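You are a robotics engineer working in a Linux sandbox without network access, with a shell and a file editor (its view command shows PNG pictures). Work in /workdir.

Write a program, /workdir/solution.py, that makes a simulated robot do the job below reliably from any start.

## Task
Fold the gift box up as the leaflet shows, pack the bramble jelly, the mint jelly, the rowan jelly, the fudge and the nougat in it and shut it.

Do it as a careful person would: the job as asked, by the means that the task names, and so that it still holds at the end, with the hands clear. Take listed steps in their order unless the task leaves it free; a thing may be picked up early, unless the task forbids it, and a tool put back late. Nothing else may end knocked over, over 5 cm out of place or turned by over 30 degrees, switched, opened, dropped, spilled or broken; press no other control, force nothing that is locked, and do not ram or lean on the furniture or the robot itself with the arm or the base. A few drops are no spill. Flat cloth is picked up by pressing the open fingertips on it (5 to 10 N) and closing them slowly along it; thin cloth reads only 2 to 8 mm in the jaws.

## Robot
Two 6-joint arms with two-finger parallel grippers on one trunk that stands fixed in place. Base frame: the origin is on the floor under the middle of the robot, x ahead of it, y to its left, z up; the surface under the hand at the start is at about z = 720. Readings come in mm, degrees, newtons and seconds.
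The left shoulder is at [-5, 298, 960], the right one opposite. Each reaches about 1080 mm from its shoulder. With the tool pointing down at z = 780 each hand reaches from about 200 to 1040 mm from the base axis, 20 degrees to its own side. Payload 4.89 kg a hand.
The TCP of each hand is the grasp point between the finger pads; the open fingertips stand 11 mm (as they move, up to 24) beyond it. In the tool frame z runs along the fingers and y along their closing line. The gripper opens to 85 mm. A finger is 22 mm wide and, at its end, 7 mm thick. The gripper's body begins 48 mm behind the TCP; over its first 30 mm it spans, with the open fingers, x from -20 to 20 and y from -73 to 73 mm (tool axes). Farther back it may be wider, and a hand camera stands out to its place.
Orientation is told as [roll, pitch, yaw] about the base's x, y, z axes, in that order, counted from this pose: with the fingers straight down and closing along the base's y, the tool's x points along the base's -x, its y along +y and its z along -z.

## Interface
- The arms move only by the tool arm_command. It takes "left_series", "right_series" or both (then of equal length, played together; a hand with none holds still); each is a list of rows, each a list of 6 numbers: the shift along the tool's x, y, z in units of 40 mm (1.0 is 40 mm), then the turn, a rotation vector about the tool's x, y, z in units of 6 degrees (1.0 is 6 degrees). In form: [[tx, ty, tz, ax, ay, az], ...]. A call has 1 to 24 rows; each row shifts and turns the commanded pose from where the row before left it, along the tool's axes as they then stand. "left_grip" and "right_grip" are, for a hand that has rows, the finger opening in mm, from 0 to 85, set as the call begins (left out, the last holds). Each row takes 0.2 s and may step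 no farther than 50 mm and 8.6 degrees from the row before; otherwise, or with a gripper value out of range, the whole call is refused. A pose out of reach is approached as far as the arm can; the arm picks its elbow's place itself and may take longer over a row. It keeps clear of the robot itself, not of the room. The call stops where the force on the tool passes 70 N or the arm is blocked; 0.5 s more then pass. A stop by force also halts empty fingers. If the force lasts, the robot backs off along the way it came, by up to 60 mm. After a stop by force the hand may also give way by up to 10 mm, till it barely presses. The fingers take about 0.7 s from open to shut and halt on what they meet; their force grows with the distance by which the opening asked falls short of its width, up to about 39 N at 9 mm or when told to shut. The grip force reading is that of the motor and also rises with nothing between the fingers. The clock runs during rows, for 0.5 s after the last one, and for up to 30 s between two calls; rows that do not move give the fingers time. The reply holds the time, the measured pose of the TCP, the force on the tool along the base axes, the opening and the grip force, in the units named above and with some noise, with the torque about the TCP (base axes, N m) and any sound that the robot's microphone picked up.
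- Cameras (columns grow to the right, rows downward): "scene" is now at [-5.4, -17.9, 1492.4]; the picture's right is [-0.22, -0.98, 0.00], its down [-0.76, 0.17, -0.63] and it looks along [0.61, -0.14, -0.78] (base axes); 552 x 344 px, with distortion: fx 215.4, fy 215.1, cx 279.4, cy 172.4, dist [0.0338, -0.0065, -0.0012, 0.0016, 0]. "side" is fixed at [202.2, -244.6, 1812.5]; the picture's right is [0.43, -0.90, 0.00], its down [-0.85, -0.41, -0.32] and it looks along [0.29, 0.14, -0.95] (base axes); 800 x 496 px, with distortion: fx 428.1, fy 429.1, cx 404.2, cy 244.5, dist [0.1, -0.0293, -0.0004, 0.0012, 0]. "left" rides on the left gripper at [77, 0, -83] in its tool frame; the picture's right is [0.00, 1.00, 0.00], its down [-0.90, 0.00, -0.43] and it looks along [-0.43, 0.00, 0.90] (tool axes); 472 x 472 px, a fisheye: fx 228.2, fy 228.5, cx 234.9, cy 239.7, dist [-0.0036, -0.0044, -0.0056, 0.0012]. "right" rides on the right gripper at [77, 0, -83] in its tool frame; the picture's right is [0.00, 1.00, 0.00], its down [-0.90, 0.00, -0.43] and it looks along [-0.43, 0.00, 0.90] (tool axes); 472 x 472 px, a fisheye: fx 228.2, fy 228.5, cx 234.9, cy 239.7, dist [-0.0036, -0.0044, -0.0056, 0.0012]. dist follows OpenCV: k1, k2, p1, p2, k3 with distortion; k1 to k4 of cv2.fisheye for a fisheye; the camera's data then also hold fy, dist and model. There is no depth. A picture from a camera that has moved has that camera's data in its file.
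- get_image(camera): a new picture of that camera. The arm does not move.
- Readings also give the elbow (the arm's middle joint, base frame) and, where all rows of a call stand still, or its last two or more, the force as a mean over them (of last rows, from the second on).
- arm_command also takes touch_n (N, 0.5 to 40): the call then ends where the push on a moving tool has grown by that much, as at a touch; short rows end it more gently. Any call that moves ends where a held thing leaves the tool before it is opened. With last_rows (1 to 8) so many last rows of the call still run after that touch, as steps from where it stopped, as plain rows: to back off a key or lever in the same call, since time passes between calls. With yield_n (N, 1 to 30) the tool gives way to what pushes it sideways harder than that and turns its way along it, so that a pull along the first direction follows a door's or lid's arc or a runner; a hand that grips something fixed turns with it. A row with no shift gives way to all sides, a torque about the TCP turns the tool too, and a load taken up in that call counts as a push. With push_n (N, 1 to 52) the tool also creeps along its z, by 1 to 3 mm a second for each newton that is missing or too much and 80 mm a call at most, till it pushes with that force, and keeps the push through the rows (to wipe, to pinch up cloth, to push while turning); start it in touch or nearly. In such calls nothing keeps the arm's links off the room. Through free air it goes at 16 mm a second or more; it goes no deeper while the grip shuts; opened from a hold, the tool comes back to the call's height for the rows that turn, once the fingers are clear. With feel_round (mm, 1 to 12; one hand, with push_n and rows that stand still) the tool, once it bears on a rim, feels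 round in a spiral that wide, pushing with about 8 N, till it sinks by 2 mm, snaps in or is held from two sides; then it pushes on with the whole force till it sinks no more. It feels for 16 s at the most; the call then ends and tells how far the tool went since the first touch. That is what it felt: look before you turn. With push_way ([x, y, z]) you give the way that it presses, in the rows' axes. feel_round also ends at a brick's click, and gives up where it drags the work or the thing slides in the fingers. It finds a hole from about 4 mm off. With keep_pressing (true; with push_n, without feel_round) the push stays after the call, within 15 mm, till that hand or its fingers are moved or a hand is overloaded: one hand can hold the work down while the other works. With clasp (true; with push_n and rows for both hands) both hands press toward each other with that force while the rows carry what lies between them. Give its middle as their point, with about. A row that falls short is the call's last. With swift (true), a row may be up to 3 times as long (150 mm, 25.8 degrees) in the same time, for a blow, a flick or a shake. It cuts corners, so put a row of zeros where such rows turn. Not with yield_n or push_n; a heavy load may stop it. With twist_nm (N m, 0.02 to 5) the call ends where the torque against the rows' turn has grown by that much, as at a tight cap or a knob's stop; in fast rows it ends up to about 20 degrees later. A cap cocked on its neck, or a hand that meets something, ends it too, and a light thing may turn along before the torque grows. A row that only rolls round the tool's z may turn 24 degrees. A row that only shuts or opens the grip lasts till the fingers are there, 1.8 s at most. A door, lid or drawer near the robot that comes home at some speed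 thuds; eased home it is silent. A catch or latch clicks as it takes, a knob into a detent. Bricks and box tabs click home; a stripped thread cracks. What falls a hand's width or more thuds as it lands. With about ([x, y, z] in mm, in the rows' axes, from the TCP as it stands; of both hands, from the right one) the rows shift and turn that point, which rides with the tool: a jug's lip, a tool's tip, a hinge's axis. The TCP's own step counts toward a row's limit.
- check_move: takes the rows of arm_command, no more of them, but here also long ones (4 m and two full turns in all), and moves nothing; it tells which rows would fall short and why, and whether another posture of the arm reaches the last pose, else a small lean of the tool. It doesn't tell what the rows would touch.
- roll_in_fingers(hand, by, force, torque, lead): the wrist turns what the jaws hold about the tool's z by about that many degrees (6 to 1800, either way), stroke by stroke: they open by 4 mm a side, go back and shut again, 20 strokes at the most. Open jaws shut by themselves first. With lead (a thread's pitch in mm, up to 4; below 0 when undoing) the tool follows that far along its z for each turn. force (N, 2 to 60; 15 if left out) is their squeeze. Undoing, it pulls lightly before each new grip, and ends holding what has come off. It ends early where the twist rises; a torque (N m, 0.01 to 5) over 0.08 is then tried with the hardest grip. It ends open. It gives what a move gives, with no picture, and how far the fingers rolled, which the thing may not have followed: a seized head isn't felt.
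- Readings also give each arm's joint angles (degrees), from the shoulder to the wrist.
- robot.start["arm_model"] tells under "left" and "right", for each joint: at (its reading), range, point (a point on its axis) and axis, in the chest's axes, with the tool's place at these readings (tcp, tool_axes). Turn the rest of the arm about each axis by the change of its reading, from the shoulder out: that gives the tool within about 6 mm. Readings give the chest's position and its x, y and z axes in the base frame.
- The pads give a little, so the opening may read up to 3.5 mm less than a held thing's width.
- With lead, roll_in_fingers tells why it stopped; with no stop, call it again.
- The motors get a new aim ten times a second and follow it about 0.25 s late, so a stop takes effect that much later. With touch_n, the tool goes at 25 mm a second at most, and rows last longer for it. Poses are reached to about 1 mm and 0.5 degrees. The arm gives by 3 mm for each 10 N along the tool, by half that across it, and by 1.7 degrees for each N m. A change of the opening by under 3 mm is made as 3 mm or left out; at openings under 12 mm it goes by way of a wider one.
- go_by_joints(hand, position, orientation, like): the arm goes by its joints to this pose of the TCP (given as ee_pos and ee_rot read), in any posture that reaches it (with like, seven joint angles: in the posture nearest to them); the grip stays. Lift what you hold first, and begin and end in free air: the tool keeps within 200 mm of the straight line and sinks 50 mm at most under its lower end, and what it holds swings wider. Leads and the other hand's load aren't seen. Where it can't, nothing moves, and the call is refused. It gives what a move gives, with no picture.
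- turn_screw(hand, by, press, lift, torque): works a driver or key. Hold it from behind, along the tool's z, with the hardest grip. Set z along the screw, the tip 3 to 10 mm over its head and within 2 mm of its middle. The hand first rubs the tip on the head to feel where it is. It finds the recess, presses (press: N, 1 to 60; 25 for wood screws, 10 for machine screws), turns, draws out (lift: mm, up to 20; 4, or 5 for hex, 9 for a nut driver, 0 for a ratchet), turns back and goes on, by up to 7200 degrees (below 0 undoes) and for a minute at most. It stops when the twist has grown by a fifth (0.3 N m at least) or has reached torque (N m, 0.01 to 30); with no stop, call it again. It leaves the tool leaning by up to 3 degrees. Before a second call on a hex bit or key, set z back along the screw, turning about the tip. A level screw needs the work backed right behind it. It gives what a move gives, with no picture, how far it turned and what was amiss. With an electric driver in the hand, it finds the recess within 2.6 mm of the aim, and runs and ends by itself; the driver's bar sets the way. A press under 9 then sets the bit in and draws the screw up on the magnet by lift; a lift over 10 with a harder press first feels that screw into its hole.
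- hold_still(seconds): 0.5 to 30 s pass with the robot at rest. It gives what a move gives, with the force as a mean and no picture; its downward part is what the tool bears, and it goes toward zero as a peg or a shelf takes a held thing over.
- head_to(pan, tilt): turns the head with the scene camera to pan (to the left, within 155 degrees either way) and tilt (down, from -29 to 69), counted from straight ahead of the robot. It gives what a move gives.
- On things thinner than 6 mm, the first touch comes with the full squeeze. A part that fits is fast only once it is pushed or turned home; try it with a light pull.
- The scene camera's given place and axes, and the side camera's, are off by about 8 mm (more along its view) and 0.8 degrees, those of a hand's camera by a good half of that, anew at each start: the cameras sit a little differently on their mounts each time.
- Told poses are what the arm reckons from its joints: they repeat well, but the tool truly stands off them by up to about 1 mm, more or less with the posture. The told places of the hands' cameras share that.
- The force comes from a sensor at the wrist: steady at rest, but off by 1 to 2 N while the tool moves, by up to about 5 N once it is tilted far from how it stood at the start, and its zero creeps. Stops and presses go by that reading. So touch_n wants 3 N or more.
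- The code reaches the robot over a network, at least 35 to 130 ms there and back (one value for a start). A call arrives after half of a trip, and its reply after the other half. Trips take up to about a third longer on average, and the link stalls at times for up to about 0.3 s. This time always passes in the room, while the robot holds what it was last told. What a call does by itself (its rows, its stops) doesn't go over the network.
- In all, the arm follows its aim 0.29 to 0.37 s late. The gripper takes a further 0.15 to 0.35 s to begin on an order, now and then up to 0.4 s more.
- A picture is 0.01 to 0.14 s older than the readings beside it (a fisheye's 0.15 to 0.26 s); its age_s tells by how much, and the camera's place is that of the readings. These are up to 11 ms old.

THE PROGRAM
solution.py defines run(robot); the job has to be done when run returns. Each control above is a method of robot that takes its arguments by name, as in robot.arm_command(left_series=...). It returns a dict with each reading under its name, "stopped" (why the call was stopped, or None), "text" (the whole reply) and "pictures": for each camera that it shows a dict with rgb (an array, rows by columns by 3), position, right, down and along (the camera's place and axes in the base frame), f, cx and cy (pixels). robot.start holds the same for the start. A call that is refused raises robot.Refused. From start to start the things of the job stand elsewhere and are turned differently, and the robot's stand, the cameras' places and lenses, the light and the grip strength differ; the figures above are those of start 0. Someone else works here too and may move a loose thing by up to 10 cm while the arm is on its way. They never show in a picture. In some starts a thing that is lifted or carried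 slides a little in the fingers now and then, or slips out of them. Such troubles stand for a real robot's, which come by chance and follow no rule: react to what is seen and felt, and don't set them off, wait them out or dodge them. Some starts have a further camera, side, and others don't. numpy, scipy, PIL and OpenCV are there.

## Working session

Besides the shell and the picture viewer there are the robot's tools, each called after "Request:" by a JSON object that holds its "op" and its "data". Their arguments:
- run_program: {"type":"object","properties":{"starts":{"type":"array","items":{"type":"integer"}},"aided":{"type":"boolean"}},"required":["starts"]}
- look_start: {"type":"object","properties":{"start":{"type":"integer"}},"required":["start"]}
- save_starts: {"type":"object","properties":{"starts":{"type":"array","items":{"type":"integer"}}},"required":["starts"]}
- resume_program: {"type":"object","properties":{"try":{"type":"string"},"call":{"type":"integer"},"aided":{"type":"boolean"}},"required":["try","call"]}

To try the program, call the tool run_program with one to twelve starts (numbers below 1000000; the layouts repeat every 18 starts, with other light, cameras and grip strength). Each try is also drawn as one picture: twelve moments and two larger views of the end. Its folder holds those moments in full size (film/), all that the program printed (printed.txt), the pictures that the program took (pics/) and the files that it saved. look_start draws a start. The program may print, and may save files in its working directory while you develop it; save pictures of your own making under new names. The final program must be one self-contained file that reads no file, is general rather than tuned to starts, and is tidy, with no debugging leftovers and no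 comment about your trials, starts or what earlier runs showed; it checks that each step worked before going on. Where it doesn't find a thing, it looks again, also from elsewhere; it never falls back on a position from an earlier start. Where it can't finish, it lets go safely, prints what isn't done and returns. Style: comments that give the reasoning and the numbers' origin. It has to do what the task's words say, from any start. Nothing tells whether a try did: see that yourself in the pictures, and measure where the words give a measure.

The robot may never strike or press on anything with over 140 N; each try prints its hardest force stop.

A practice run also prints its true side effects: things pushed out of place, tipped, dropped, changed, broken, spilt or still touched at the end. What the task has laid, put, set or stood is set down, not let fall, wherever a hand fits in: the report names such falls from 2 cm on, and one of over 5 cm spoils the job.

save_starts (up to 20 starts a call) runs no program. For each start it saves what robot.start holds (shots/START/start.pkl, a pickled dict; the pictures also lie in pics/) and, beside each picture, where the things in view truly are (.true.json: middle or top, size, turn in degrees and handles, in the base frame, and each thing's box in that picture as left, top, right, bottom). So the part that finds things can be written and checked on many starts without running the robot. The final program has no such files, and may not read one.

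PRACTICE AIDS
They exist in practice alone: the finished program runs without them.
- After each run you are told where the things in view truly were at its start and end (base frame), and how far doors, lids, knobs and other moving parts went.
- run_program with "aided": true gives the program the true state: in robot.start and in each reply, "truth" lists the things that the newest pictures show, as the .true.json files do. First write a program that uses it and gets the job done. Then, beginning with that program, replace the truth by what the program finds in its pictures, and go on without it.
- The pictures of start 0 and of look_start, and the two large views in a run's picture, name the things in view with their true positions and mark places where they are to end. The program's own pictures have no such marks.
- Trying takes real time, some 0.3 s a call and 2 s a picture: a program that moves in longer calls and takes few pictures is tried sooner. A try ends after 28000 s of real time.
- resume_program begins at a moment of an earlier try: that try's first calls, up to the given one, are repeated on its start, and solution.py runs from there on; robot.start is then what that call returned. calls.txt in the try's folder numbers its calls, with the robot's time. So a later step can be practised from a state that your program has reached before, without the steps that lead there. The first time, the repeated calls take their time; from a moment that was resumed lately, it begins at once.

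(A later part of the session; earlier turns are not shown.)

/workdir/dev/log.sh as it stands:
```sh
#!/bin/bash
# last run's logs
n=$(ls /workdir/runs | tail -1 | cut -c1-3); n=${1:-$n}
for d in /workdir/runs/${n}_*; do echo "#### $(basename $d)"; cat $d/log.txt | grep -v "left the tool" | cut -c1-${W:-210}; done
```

Request:
{"op": "resume_program", "data": {"try": "033_start13", "call": 139, "aided": true}}

```text
start 13: the program ran to its end; ended at 323 s after 19 calls; force stops 0; side effects: gift box is still touched; gift box inner is still touched; picture: runs/034_start13/film.png
truly, at the start (base frame, mm): gift box middle [712.0, -84.0, 721.0], turned -2.0 degrees; bramble jelly middle [566.0, -392.0, 741.0], turned 47.0 degrees; gift box inside top [712.0, -83.0, 723.0], turned -2.0 degrees; mint jelly middle [852.0, -454.0, 741.0], turned -39.0 degrees; rowan jelly middle [759.0, -348.0, 741.0], turned 115.0 degrees; fudge middle [606.0, 310.0, 732.0], turned -125.0 degrees; nougat middle [900.0, 342.0, 732.0], turned 74.0 degrees; gift box left lid wing middle [608.0, 142.0, 721.0], turned to 0.0 degrees (shut 90.0, open 0.0); gift box left back ear middle [594.0, 31.0, 721.0], turned to 0.0 degrees (shut 90.0, open 0.0); gift box lid middle [720.0, 135.0, 721.0], turned to 0.0 degrees (shut 90.0, open 0.0); gift box back wall middle [716.0, 28.0, 721.0], turned to -0.0 degrees (shut 90.0, open 0.0); gift box left side middle [590.0, -80.0, 721.0], turned to 0.0 degrees (shut 90.0, open 0.0); gift box left front ear middle [586.0, -193.0, 721.0], turned to -0.0 degrees (shut 90.0, open 0.0); gift box inner wall middle [706.0, -254.0, 721.0], turned to -0.0 degrees (shut 90.0, open 0.0); gift box lid flap middle [723.0, 237.0, 721.0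], turned to 0.0 degrees (shut 90.0, open 0.0); gift box wall top middle [707.0, -226.0, 721.0], turned to -0.0 degrees (shut 90.0, open 0.0)
truly, at the end (base frame, mm): gift box middle [708.0, -82.0, 721.0], turned 0.0 degrees; bramble jelly middle [566.0, -392.0, 741.0], turned 47.0 degrees; gift box inside top [708.0, -81.0, 723.0], turned 0.0 degrees; mint jelly middle [852.0, -454.0, 741.0], turned -39.0 degrees; rowan jelly middle [759.0, -348.0, 741.0], turned 115.0 degrees; fudge middle [606.0, 310.0, 732.0], turned -125.0 degrees; nougat middle [900.0, 342.0, 732.0], turned 74.0 degrees; gift box inner wall middle [708.0, -164.0, 804.0], turned to 6.1 degrees (shut 90.0, open 0.0); gift box wall top middle [708.0, -170.0, 776.0], turned to 7.0 degrees (shut 90.0, open 0.0); gift box back wall middle [708.0, 30.0, 721.0], turned to 0.0 degrees (shut 90.0, open 0.0); gift box right back ear middle [783.0, 5.0, 753.0], turned to 81.6 degrees (shut 90.0, open 0.0); gift box left back ear middle [634.0, 5.0, 752.0], turned to 82.4 degrees (shut 90.0, open 0.0); gift box front wall middle [708.0, -169.0, 747.0], turned to 88.8 degrees (shut 90.0, open 0.0); gift box left front ear middle [635.0, -166.0, 753.0], turned to 89.3 degrees (shut 90.0, open 0.0); gift box right front ear middle [782.0, -166.0, 753.0], turned to 89.3 degrees (shut 90.0, open 0.0); gift box right side middle [810.0, -82.0, 747.0], turned to 77.2 degrees (shut 90.0, open 0.0)
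truly, parts that move: gift box left lid wing turns from 90 (shut) to 0 (open) degrees: 0 at the start, 0 to 0 on the way, 0 at the end; gift box left back ear turns from 90 (shut) to 0 (open) degrees: 0 at the start, -3.9 to 139.5 on the way, 82.4 at the end; gift box lid turns from 90 (shut) to 0 (open) degrees: 0 at the start, -0.1 to 0 on the way, -0 at the end; gift box back wall turns from 90 (shut) to 0 (open) degrees: -0 at the start, -0 to -0 on the way, 0 at the end; gift box left side turns from 90 (shut) to 0 (open) degrees: 0 at the start, 0 to 136.5 on the way, 79.1 at the end; gift box left front ear turns from 90 (shut) to 0 (open) degrees: -0 at the start, -3.9 to 137.6 on the way, 89.3 at the end; gift box inner wall turns from 90 (shut) to 0 (open) degrees: -0 at the start, -0 to 9.8 on the way, 6.1 at the end; gift box lid flap turns from 90 (shut) to 0 (open) degrees: 0 at the start, 0 to 0 on the way, 0 at the end
```

```bash
cd /workdir; dev/log.sh
```

```text
#### 034_start13
   TT[153] roll_front_wall:890 w=46.2 RS=77.2 LFE=89.2 RFE=89.2 LBE=82.4 RBE=81.6 FW=88.4 WT=7.4 IW=6.4 lF[-1.4  7.9 24. ] rF[ 0.1 -1.5  0.8]
[156] t=322 front_wall:953>roll_front_wall:895 FAILED box 708.3 -85.0 719.6 -0.0 (err 0.3 -3.0 -0.0) LS=80 RS=77/77 LFE=89/89 RFE=89/89 LBE=83/82 RBE=81/82 FW=0/89 WT=7/7 IW=6/6
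TROUBLE the box does not look as it should
   TT[158]  RS=77.2 LFE=89.3 RFE=89.3 LBE=82.4 RBE=81.6 FW=88.8 WT=7.0 IW=6.1 lF[-1.8  7.8 24.1] rF[-0.2 -1.4  0.8]
```

```bash
cd /workdir; ls; wc -l src/*.py dev/*.py; cat src/a_head.py src/b_model.py
```

```text
dev
pics
runs
shots
solution.py
src
start0
   67 src/a_head.py
  112 src/b_model.py
  139 src/c_vision.py
  163 src/d_find.py
  132 src/e_arms.py
   90 src/f_look.py
  284 src/g_fold.py
   39 src/h_pack.py
   26 dev/aid.py
   10 dev/build.py
   15 dev/cam.py
   21 dev/e1.py
   13 dev/e10.py
   13 dev/e11.py
   29 dev/e12.py
   21 dev/e13.py
   10 dev/e14.py
   30 dev/e15.py
   22 dev/e2.py
   22 dev/e3.py
   12 dev/e4.py
   14 dev/e5.py
   17 dev/e6.py
   19 dev/e7.py
   32 dev/e8.py
   27 dev/e9.py
   66 dev/harness.py
   22 dev/layouts.py
   78 dev/lib0.py
   82 dev/lib1.py
   18 dev/m.py
   13 dev/v1.py
   22 dev/v2.py
   12 dev/v3.py
   17 dev/v4.py
   12 dev/v5.py
   30 dev/v6.py
    9 dev/v7.py
   14 dev/vlib.py
   11 dev/x1.py
    9 dev/x2.py
 1794 total
"""Fold the mailer-type gift box, pack three jars and two cartons in it, and shut it.

Lengths are in mm, angles in degrees, forces in N. A pose is a 4 x 4 matrix in the base frame.
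The box's own frame lies on the table under the middle of its base, with y toward the lid.
"""
import math
import re

import cv2
import numpy as np
from scipy import ndimage
from scipy.spatial.transform import Rotation

HANDS = ('left', 'right')
X, Y, Z = np.eye(3)
DOWN = np.diag([-1., 1., -1.])   # the tool's axes at roll, pitch and yaw zero


class Trouble(Exception):
    """A step can't be finished; the text says which."""


# ---------------------------------------------------------------- geometry

def unit(v):
    v = np.asarray(v, float)
    return v / np.linalg.norm(v)


def heading(deg):
    """The plane unit vector at that angle."""
    return np.array([math.cos(math.radians(deg)), math.sin(math.radians(deg))])


def wrap(deg, period=360):
    return (deg + period / 2) % period - period / 2


def turn(axis, deg):
    return cv2.Rodrigues(unit(axis) * math.radians(deg))[0]


def pose(point=(0, 0, 0), axes=np.eye(3)):
    result = np.eye(4)
    result[:3, :3], result[:3, 3] = axes, point
    return result


def shifted(start, by):
    return pose(start[:3, 3] + by, start[:3, :3])


def carry(frame, points):
    """Points given in a frame, told in that frame's parent."""
    return np.asarray(points, float) @ frame[:3, :3].T + frame[:3, 3]


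def step_between(a, b):
    """Shift and rotation vector (degrees) from pose a to pose b, along a's axes."""
    back = a[:3, :3].T
    return back @ (b[:3, 3] - a[:3, 3]), Rotation.from_matrix(back @ b[:3, :3]).as_rotvec(degrees=True)


def blend(a, b, share):
    shift, spin = step_between(a, b)
    return a @ pose(shift * share, Rotation.from_rotvec(spin * share, degrees=True).as_matrix())


# ---------------------------------------------------------------- the blank

# The blank's cut, measured on hand-camera pictures rectified onto the table.
CARD = 3.0                                   # thickness; the creases turn about its mid-plane
SIDE_X, SIDE_HEIGHT, EAR_Y = 96.6, 50.7, 83.3
FRONT_Y, WALL_HEIGHT, TOP_WIDTH, INNER_HEIGHT = -86.5, 50.9, 7.0, 47.4
BACK_Y, LID_Y, FLAP_Y, FLAP_HEIGHT = 86.7, 137.6, 300.8, 41.8
WING_X, WING_HEIGHT = 91.6, 42.9
TOP_Y = FRONT_Y - WALL_HEIGHT
INNER_Y = TOP_Y - TOP_WIDTH


class Panel:
    """A flat piece of the blank. Its outline starts and ends on the crease that carries it."""

    def __init__(self, parent, crease, outward, outline, creased=()):
        self.parent = parent
        self.crease = np.array([*crease, CARD / 2])
        self.outward = np.array([*outward, 0.])
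        self.outline = np.array(outline, float)
        self.cut = [i not in creased and i != len(outline) - 1 for i in range(len(outline))]


def cut_blank():
    def across(*half):
        return list(half) + [(-x, y) for x, y in reversed(half)]

    panels = {
        'base': Panel(None, (0, 0), (0, 1), across((SIDE_X, FRONT_Y), (SIDE_X, BACK_Y)), (0, 1, 2)),
        'front wall': Panel('base', (0, FRONT_Y), (0, -1), across((SIDE_X, FRONT_Y), (SIDE_X, TOP_Y)), (1,)),
        'wall top': Panel('front wall', (0, TOP_Y), (0, -1), across((93.3, TOP_Y), (93.3, INNER_Y)), (1,)),
        'inner wall': Panel('wall top', (0, INNER_Y), (0, -1), across(
            (93.3, INNER_Y), (90.8, -191.8), (69, -191.8), (68, -194.7), (37, -194.7), (36, -191.8))),
        'back wall': Panel('base', (0, BACK_Y), (0, 1), across((SIDE_X, BACK_Y), (SIDE_X, LID_Y)), (1,)),
        'lid': Panel('back wall', (0, LID_Y), (0, 1), across((WING_X, LID_Y), (WING_X, FLAP_Y)), (0, 1, 2)),
        'flap': Panel('lid', (0, FLAP_Y), (0, 1), across((86.8, FLAP_Y), (75.2, FLAP_Y + FLAP_HEIGHT)))}
    for name, sx in (('left', -1), ('right', 1)):
        rim = SIDE_X + SIDE_HEIGHT
        panels[f'{name} side'] = Panel('base', (sx * SIDE_X, 0), (sx, 0), [
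            (sx * x, y) for x, y in ((SIDE_X, -EAR_Y), (rim, -EAR_Y), (rim, EAR_Y), (SIDE_X, EAR_Y))], (0, 2))
        for end, sy in (('front', -1), ('back', 1)):
            panels[f'{name} {end} ear'] = Panel(f'{name} side', (0, sy * EAR_Y), (0, sy), [
                (sx * x, sy * y) for x, y in ((100, EAR_Y), (100, 141.5), (135, 141.5), (145.4, 121), (145.4, EAR_Y))])
        panels[f'{name} wing'] = Panel('lid', (sx * WING_X, 0), (sx, 0), [
            (sx * x, y) for x, y in ((WING_X, 143), (104, 148), (117, 160.5), (126.5, 175), (134.5, 190.5),
                                     (134.5, 276.6), (WING_X, 293.6))])
    return panels


def edge_samples(panels, spacing=6):
    """Points along all outlines: their panel, place, outward normal, and whether the edge is a cut."""
    rows = []
    for index, panel in enumerate(panels.values()):
        ends = np.roll(panel.outline, -1, axis=0)
        sense = np.sign(np.sum(panel.outline[:, 0] * ends[:, 1] - panel.outline[:, 1] * ends[:, 0]))
        for a, b, cut in zip(panel.outline, ends, panel.cut):
            count = int(np.linalg.norm(b - a) / spacing) - 1
            along = unit(b - a)
            for i in range(count):
                rows.append((index, *(a + (b - a) * (i + 1) / (count + 1)), along[1] * sense, -along[0] * sense, cut))
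    rows = np.array(rows)
    return rows[:, 0].astype(int), rows[:, 1:3], rows[:, 3:5], rows[:, 5] > 0


PANELS = cut_blank()
CREASES = [name for name in PANELS if name != 'base']
EDGE_PANEL, EDGE_POINT, EDGE_NORMAL, EDGE_CUT = edge_samples(PANELS)


def in_polygon(points, polygon):
    x, y = points[:, :1], points[:, 1:]
    a, b = polygon, np.roll(polygon, -1, axis=0)
    spans = (a[:, 1] > y) != (b[:, 1] > y)
    crossing = a[:, 0] + (y - a[:, 1]) * (b[:, 0] - a[:, 0]) / (b[:, 1] - a[:, 1] + 1e-9)
    return np.sum(spans & (x < crossing), axis=1) % 2 == 1


class Box(dict):
    """Where the box stands (x, y, z, yaw) and how far each crease is folded from flat."""

    def __init__(self, *values, **more):
        super().__init__(dict.fromkeys(CREASES, 0.))
        self.update(*values, **more)

    def but(self, changes):
        return Box({**self, **changes})

    def frame(self):
        return pose((self['x'], self['y'], self['z']), turn(Z, self['yaw']))

    def frames(self):
        """For each panel, the pose that takes it from the flat blank to its present place."""
        frames = {'base': self.frame()}
        for name in CREASES:
            panel = PANELS[name]
            fold = turn((panel.outward[1], -panel.outward[0], 0), self[name])
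            frames[name] = frames[panel.parent] @ pose(panel.crease - fold @ panel.crease, fold)
        return np.array(list(frames.values()))

    def first_hit(self, eye, points, skip):
        """At which share of the way from eye to each point the card is first met, own panel aside."""
        nearest = np.full(len(points), np.inf)
        for index, (frame, panel) in enumerate(zip(self.frames(), PANELS.values())):
            back = np.linalg.inv(frame)
            start = carry(back, eye)
            rays = carry(back, points) - start
            share = (CARD / 2 - start[2]) / (rays[:, 2] + 1e-9)
            hit = (share > 0) & (skip != index) & in_polygon(start[:2] + rays[:, :2] * share[:, None], panel.outline)
            nearest = np.where(hit, np.minimum(nearest, share), nearest)
        return nearest
```

```bash
cd /workdir; cat src/c_vision.py src/e_arms.py
```

```text
# ---------------------------------------------------------------- pictures

WOOD = np.float32([198, 146, 88])   # the table's usual colour; scaling it to this undoes light and colour cast


class View:
    """A hand camera's picture. The mount error (shift in mm, turn in degrees) is shared by all its views."""

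    def __init__(self, hand, picture, mounts):
        self.hand, self.mounts, self.lens = hand, mounts, picture
        self.told = pose(picture['position'], Rotation.from_matrix(
            np.column_stack([picture[key] for key in ('right', 'down', 'along')])).as_matrix())
        rgb = picture['rgb'].astype(np.float32)
        hue, strength, value = np.moveaxis(cv2.cvtColor(rgb / 255, cv2.COLOR_RGB2HSV), -1, 0)
        wood = (hue > 23) & (hue < 45) & (strength > 0.4) & (value > 0.3)
        self.balanced = rgb * (WOOD / np.median(rgb[wood], axis=0)) if wood.sum() > 1000 else rgb
        # Green minus red is high on the card's faces and negative on wood, floor and cut edges.
        self.green = cv2.GaussianBlur(self.balanced[..., 1] - self.balanced[..., 0], (0, 0), 0.6)
        self.light = self.balanced[..., :2].mean(axis=2)

    def frame(self):
        error = self.mounts[self.hand]
        return self.told @ pose(error[:3], cv2.Rodrigues(np.radians(error[3:]))[0])

    def eye(self):
        return self.frame()[:3, 3]

    def pixels(self, points):
        frame, lens = self.frame(), self.lens
        local = (points - frame[:3, 3]) @ frame[:3, :3]
        radius = np.maximum(np.hypot(local[..., 0], local[..., 1]), 1e-9)
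        angle = np.arctan2(radius, local[..., 2])
        scale = angle * np.polyval([*lens['dist'][::-1], 1], np.minimum(angle, 1.5) ** 2) / radius
        return np.stack([lens['cx'] + lens['f'] * scale * local[..., 0],
                         lens['cy'] + lens['fy'] * scale * local[..., 1]], axis=-1)

    def shows(self, pixels):
        """Inside the picture and inside the lens's circle, which ends 1.08 rad off the axis."""
        off = np.hypot(pixels[..., 0] - self.lens['cx'], pixels[..., 1] - self.lens['cy'])
        size = np.array(self.green.shape[::-1])
        return (off < 1.05 * self.lens['f']) & np.all((pixels > 3) & (pixels < size - 4), axis=-1)

    @staticmethod
    def read(image, pixels):
        pixels = pixels.astype(np.float32)
        return cv2.remap(image, pixels[..., 0], pixels[..., 1], cv2.INTER_LINEAR)


def on_panels(frames, panels, points):
    return np.einsum('nij,nj->ni', frames[panels, :3, :3], points) + frames[panels, :3, 3]


def visible_edges(view, box):
    """The model's edge points that should show as a step from green to not green in this view."""
    frames, eye = box.frames(), view.eye()
    local_eye = np.einsum('pji,pj->pi', frames[:, :3, :3], eye - frames[:, :3, 3])[EDGE_PANEL]
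    points = np.column_stack([EDGE_POINT, np.where(local_eye[:, 2] > CARD / 2, CARD, 0)])
    normals = np.column_stack([EDGE_NORMAL, np.zeros(len(points))])
    tangents = np.column_stack([-EDGE_NORMAL[:, 1], EDGE_NORMAL[:, 0], np.zeros(len(points))])
    world = on_panels(frames, EDGE_PANEL, points)
    pixels = view.pixels(world)
    along = view.pixels(on_panels(frames, EDGE_PANEL, points + tangents)) - pixels
    out = view.pixels(on_panels(frames, EDGE_PANEL, points + normals)) - pixels
    across = along[:, ::-1] * (1, -1) / (np.linalg.norm(along, axis=1, keepdims=True) + 1e-9)
    across *= np.sign(np.sum(across * out, axis=1, keepdims=True))
    sight = local_eye - points
    distance = np.linalg.norm(sight, axis=1)
    facing = np.sum(sight * normals, axis=1) / distance
    # A brown cut face shows against the green if it is a pixel wide; other edges need the table behind them.
    cut_shows = EDGE_CUT & (facing * CARD * view.lens['f'] / distance > 1) & (np.abs(sight[:, 2]) > 0.1 * distance)
    beside = on_panels(frames, EDGE_PANEL, points + 5 * normals)
    outline = np.isinf(box.first_hit(eye, beside, EDGE_PANEL)) & (np.abs(sight[:, 2]) > 0.25 * distance)
    unhidden = (1 - box.first_hit(eye, world, EDGE_PANEL)) * distance < 2
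    keep = (cut_shows | outline) & unhidden & view.shows(pixels)
    return np.flatnonzero(keep), points[keep], pixels[keep], across[keep]


def match_edges(view, box, reach):
    """For each visible edge point, the step in the picture within reach pixels of it."""
    index, points, pixels, across = visible_edges(view, box)
    if not len(index):
        return index, points, pixels, across, np.zeros(0, bool), np.zeros(0, bool)
    offsets = np.arange(-reach - 3, reach + 3.1, 0.5)
    lines = pixels[:, None] + across[:, None] * offsets[:, None]
    green, light = view.read(view.green, lines), view.read(view.light, lines)
    fall = green[:, 4:-8] - green[:, 8:-4]
    # The black fingers also end the green; they stay dark beyond the step.
    real = (green[:, 2:-10] > 0.12 * light[:, 2:-10]) & (light[:, 12:] > 0.62 * light[:, :-12])
    nearness = 1 - 0.3 * (offsets[6:-6] / reach) ** 2
    best = np.clip(np.argmax(fall * real * nearness, axis=1), 1, fall.shape[1] - 2)
    rows = np.arange(len(index))
    before, peak, after = (fall[rows, best + k] for k in (-1, 0, 1))
    found = real[rows, best] & (peak > 0.1 * light[rows, best]) & (peak >= before) & (peak >= after)
    offset = offsets[6 + best] + 0.25 * (after - before) / np.maximum(2 * peak - before - after, 1e-6)
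    covered = np.minimum(light[:, len(offsets) // 2 - 5], light[:, len(offsets) // 2 + 5]) < 0.5 * np.median(light)
    return index, points, pixels + across * offset[:, None], across, found, covered & ~found


def fit_box(views, box, spreads, reaches=(10, 5, 3, 2), mount_spread=None):
    """Move the model onto the pictures' edges by robust Gauss-Newton steps.

    spreads names the values to fit and how far each may be off. With mount_spread the cameras'
    mounts are fitted as well. Returns the box, and for each panel the number of its edge points
    that lie on a step in the pictures and the number that should.
    """
    prior, box, mounts = box, Box(box), views[0].mounts
    unknowns = [(box, key, prior[key], spread) for key, spread in spreads.items()]
    if mount_spread is not None:
        unknowns += [(mounts[hand], i, 0, mount_spread[i]) for hand in mounts for i in range(6)]
    stiffness = np.array([1 / spread for *_, spread in unknowns])
    for reach in reaches:
        matches = [match_edges(view, box, reach) for view in views]

        def misses():
            frames = box.frames()
            return np.concatenate([
                np.sum((view.pixels(on_panels(frames, EDGE_PANEL[index], points)) - seen) * across, axis=1)
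                for view, (index, points, seen, across, _, _) in zip(views, matches)])

        index, found, covered = (np.concatenate([match[k] for match in matches]) for k in (0, 4, 5))
        # Creases are rounded, so they tell less than cuts; neighbouring points share their errors.
        trust = found * np.where(EDGE_CUT[index], 0.7, 0.3)
        for _ in range(3):
            miss, slopes = misses(), []
            for store, key, _, _ in unknowns:
                store[key] += 0.05
                slopes.append((misses() - miss) / 0.05)
                store[key] -= 0.05
            weight = trust / np.sqrt(1 + (miss / (0.25 * reach)) ** 2)
            drift = np.array([store[key] - centre for store, key, centre, _ in unknowns])
            change = np.linalg.lstsq(np.vstack([np.array(slopes).T * weight[:, None], np.diag(stiffness)]),
                                     -np.concatenate([miss * weight, drift * stiffness]), rcond=None)[0]
            for (store, key, _, _), amount in zip(unknowns, change):
                store[key] += amount
    good = found & (np.abs(misses()) < 1.5)
    return box, {name: (int(np.sum(good[EDGE_PANEL[index] == i])), int(np.sum(~covered[EDGE_PANEL[index] == i])))
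                 for i, name in enumerate(PANELS)}


# ---------------------------------------------------------------- the arms

FINGER = 11        # half the width of a finger
GIVE = np.array([0.33, 0.33, 0.45])   # mm that a pressing arm yields per newton, along the base's axes


def tip_length(opening):
    """How far the fingertips stand beyond the TCP: they swing on 57 mm links, 24.3 mm out when shut."""
    return math.sqrt(57.15 ** 2 - (opening / 2 - 6.5) ** 2) - 32.5


def tool_axes(pointing, closing):
    z = unit(pointing)
    y = unit(closing - z * np.dot(closing, z))
    return np.column_stack([np.cross(y, z), y, z])


def tool_at(frame, point, axes, part=(0, 0, tip_length(0))):
    """The TCP's pose that puts a part of the tool on a point, both point and axes given in a frame."""
    result = frame @ pose(np.asarray(point, float) - axes @ part, axes)
    # In a mirrored frame the same gripper results with its two fingers swapped.
    result[:3, 1] *= np.sign(np.linalg.det(frame))
    return result


class Arms:
    """Moves along absolute poses. The robot takes only relative rows, so its commanded pose is tracked here."""

    def __init__(self, robot):
        self.robot, self.reply = robot, robot.start
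        self.aim = {hand: self.pose(hand) for hand in HANDS}
        self.holding = set()   # hands that press on the work and must go on doing so after a stop
        self.clicks = 0

    def pose(self, hand):
        axes = Rotation.from_euler('xyz', self.reply[f'{hand}_ee_rot'], degrees=True).as_matrix() @ DOWN
        return pose(self.reply[f'{hand}_ee_pos'], axes)

    def force(self, hand):
        return np.array(self.reply[f'{hand}_ft_force'])

    def opening(self, hand):
        return self.reply[f'{hand}_grip_width']

    def note(self, reply):
        self.reply = reply
        self.clicks += sum(line.count('click') for line in reply['text'].split('\n') if line.startswith('heard'))

    def wait(self, seconds):
        self.note(self.robot.hold_still(seconds=seconds))

    def rows(self, hand, poses):
        steps = [step_between(a, b) for a, b in zip([self.aim[hand]] + poses, poses)]
        return [[*map(float, shift / 40), *map(float, spin / 6)] for shift, spin in steps]

    def reaches(self, hand, *poses):
        text = self.robot.check_move(**{f'{hand}_series': self.rows(hand, list(poses))})['text']
        return 'fall short' not in text

    def move(self, paths, grips=None, step=40, spin=8, loaded=False, **options):
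        """Take hands through lists of poses together. False if a touch, or the loss of a load, ended it."""
        count = max(map(len, paths.values()))
        corners = {hand: [self.aim[hand], *path] + [path[-1]] * (count - len(path)) for hand, path in paths.items()}
        dense = {hand: [] for hand in paths}
        for i in range(count):
            sizes = [np.linalg.norm(step_between(*path[i:i + 2]), axis=1) / (step, spin) for path in corners.values()]
            parts = max(1, math.ceil(np.max(sizes)))
            for hand, path in corners.items():
                dense[hand] += [blend(path[i], path[i + 1], (j + 1) / parts) for j in range(parts)]
        options.update({f'{hand}_grip': round(float(width), 1) for hand, width in (grips or {}).items()})
        done, total = 0, len(dense[hand])
        while done < total:
            chunk = {hand: path[done:done + 24] for hand, path in dense.items()}
            series = {f'{hand}_series': self.rows(hand, path) for hand, path in chunk.items()}
            self.note(self.robot.arm_command(**series, **options))
            self.aim.update({hand: path[-1] for hand, path in chunk.items()})
            stop = self.reply['stopped']
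            if 'out of reach' in self.reply['text']:
                self.aim.update({hand: self.pose(hand) for hand in (HANDS if stop else paths)})
                raise Trouble('a pose was out of reach')
            if not stop:
                done += 24
                continue
            # A stop sets both commanded poses to the measured ones, which takes a holding hand's push away.
            pushes = {hand: [self.aim[hand]] for hand in self.holding - set(paths)}
            self.aim = {hand: self.pose(hand) for hand in HANDS}
            if 'passed its limit' in stop or 'blocked' in stop:
                raise Trouble(stop)
            if pushes:
                self.move(pushes, step=5)
            if loaded or 'left the tool' not in stop:
                return False
            # A panel that springs off a finger counts as a lost load; go on from the nearest row ahead.
            row = int(re.search(r'row (\d+)', stop).group(1))
            done += max(row - 2, 0)
        return True

    def go(self, hand, *poses, grip=None, **options):
        return self.move({hand: poses}, None if grip is None else {hand: grip}, **options)

    def grip(self, hand, opening):
        """The fingers start up to 0.75 s late and take 0.7 s; three still rows and the call's end cover most."""
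        self.go(hand, *[self.aim[hand]] * 3, grip=opening)
        self.wait(0.5)

    def rise(self, hand, height, **options):
        self.holding.discard(hand)
        here = self.pose(hand)
        self.go(hand, shifted(here, 3 * Z), shifted(here, height * Z), **options)

    def lower(self, hand, goal, **options):
        """Go down through what should be free air."""
        if not self.go(hand, goal, step=10, touch_n=7, **options):
            raise Trouble('a hand met something on its way down')

    def press(self, hand, touching, force):
        """Press with shut fingers, which first meet the work at that pose, and keep pressing."""
        self.go(hand, shifted(touching, 70 * Z), grip=0)
        self.lower(hand, shifted(touching, 7 * Z))
        rest = self.force(hand)
        self.go(hand, shifted(touching, -GIVE * force * Z), step=3)
        for _ in range(4):
            # Sideways forces are evened out too, so that all of the friction is left for holding.
            missing = force * Z - (self.force(hand) - rest)
            if np.abs(missing).max() < 2.5:
                break
            self.go(hand, shifted(self.aim[hand], -0.9 * GIVE * missing), step=3)
        if (self.force(hand) - rest)[2] < force / 2:
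            raise Trouble('the holding hand found nothing to press on')
        self.holding.add(hand)
```

```bash
cd /workdir; cat src/f_look.py src/h_pack.py
```

```text
# ---------------------------------------------------------------- keeping track of the scene

PLACE_SPREAD = {'x': 15, 'y': 15, 'yaw': 4}
MOUNT_SPREAD = (5, 5, 5, 0.6, 0.6, 0.6)   # the stated error of a hand camera's mount
REACH = 900        # from an arm's first axis to a tool that points down; the arm's model gives 927 at full stretch
SIGN = {'left': 1, 'right': -1}


class Scene:
    """What the hand cameras have shown: the box, the items and the table."""

    def __init__(self, arms):
        self.arms = arms
        self.mounts = {hand: np.zeros(6) for hand in HANDS}
        self.items = [Item('bramble jelly', 'purple', True), Item('mint jelly', 'lime', True),
                      Item('rowan jelly', 'red', True), Item('fudge', 'red', False), Item('nougat', 'blue', False)]
        self.box = self.table = None
        self.calibration = []

    def look(self, *hands):
        self.arms.wait(0.5)   # pictures are up to 0.26 s old, and the arm lags by 0.37 s
        return [View(hand, self.arms.robot.get_image(camera=hand)['pictures'][hand], self.mounts)
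                for hand in hands or HANDS]

    def look_from(self, x, y, apart, z, yaw=0, tilt=0):
        """Both hands look from mirrored poses to either side of (x, y)."""
        self.arms.move({hand: [pose((x, y + sign * apart, z), turn(Y, tilt) @ turn(Z, sign * yaw) @ DOWN)]
                        for hand, sign in SIGN.items()}, dict.fromkeys(HANDS, 85))
        return self.look()

    def survey(self):
        """Find the blank, the items and the table, and calibrate both cameras on the blank's outline."""
        level = 720   # the stated height, to be refined by sight and then by touch
        views = []
        for where in ((620, 0, 420, level + 300, 0, -20), (640, 0, 150, level + 300, 0, -15),
                      (740, 0, 380, level + 330, 0, 0), (560, 0, 250, level + 330, 0, 0)):
            views += self.look_from(*where)
            if len(views) >= 4:
                self.box = search_box(views[-4:], Box(x=700, y=0, z=level, yaw=0), range(-180, 180, 3))
                self.spot_items(views, self.items)
                if self.box and all(item.place is not None for item in self.items):
                    break
        if not self.box:
            raise Trouble('the blank is not in sight')
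        # Turning and tilting the hands tells a shifted camera from a shifted blank.
        x, y = np.clip(carry(self.box.frame(), (0, 75, 0))[:2], (550, -60), (720, 60))
        near = []
        for dx, apart, height, yaw, tilt in ((-90, 150, 180, 0, -25), (0, 130, 160, -85, 0), (40, 130, 140, 0, 15),
                                             (-20, 170, 160, 75, 0), (-30, 170, 210, 0, 0)):
            near += self.look_from(x + dx, y, apart, level + height, yaw, tilt)
        self.calibration = near
        self.calibrate(5)
        self.spot_items(views + near[-2:], self.items)
        self.table = Table(views + near, self.box, [item for item in self.items if item.place is not None])

    def calibrate(self, z_spread):
        box, support = fit_box(self.calibration, self.box, {**PLACE_SPREAD, 'z': z_spread}, (12, 8, 4, 3, 2, 2),
                               MOUNT_SPREAD)
        if share(support) < 0.5:
            raise Trouble('the blank does not keep to its outline')
        self.box = box

    def spot_items(self, views, items):
        for item in items:
            match = find_item(item, views, self.box['z'] if self.box else 720)
            if match:
                _, item.place, item.yaw = match

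    def follow(self, views, expected=None):
        """Bring the box up to date. Creases given an expected angle are searched for; the rest barely move."""
        expected = expected or {}
        start = self.box.but(expected)
        spreads = {**PLACE_SPREAD, **{name: 3 for name in CREASES if start[name] > 3}, **dict.fromkeys(expected, 6)}
        for lost in (False, True):
            box = lost and search_box(views, start, start['yaw'] + np.arange(-45, 46, 3)) or start
            box, _ = fit_box(views, box, PLACE_SPREAD, (10, 5))
            for name in expected:
                box = scan_crease(views, box, name, range(0, 125, 4))
            box, support = fit_box(views, box, spreads, (4, 3, 2))
            if share(support) > 0.4:
                self.box = box
                return support
        raise Trouble('the box does not look as it should')


def share(support):
    seen, due = np.sum(list(support.values()), axis=0)
    return seen / max(due, 30)


# ---------------------------------------------------------------- moving things

class Mover:
    """Carries the items, and slides the blank."""

    CARRY = 75   # an item's foot is carried this high: over the walls (54) and the jars (42)

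    def __init__(self, arms, scene):
        self.arms, self.scene = arms, scene

    def slide_blank(self, goal, hands):
        """Drag the blank under two fingertips, which slip a little, so look again after each stretch."""
        arms, scene = self.arms, self.scene
        for hand, y in zip(hands, (-30, 220)):
            arms.press(hand, tool_at(np.eye(4), carry(scene.box.frame(), (0, y, CARD)), DOWN), 10)
        scene.box['z'] = np.mean([arms.pose(hand)[2, 3] for hand in HANDS]) - tip_length(0) - CARD
        goal = goal.but({'z': scene.box['z']})
        scene.calibrate(0.2)
        scene.follow(scene.look())
        for _ in range(12):
            here = scene.box.frame()
            shift, spin = np.linalg.norm(step_between(here, goal.frame()), axis=1)
            if shift < 7 and spin < 1.5:
                return
            there = blend(here, goal.frame(), min(1, 70 / shift, 12 / spin)) @ np.linalg.inv(here)
            paths = {}
            for hand in HANDS:
                way = carry(there, arms.pose(hand)[:3, 3]) - arms.pose(hand)[:3, 3]
                # The arm must first bend by 2 mm to pull the blank along.
                paths[hand] = [pose((*(arms.pose(hand)[:3, 3] + way + 2.5 * unit(way))[:2], arms.aim[hand][2, 3]),
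                                    arms.aim[hand][:3, :3])]
            arms.move(paths, step=8)
            moved = there @ here
            scene.box = scene.box.but({'x': moved[0, 3], 'y': moved[1, 3],
                                       'yaw': math.degrees(math.atan2(moved[1, 0], moved[0, 0]))})
            scene.follow(scene.look())
        raise Trouble('the blank does not slide')
```

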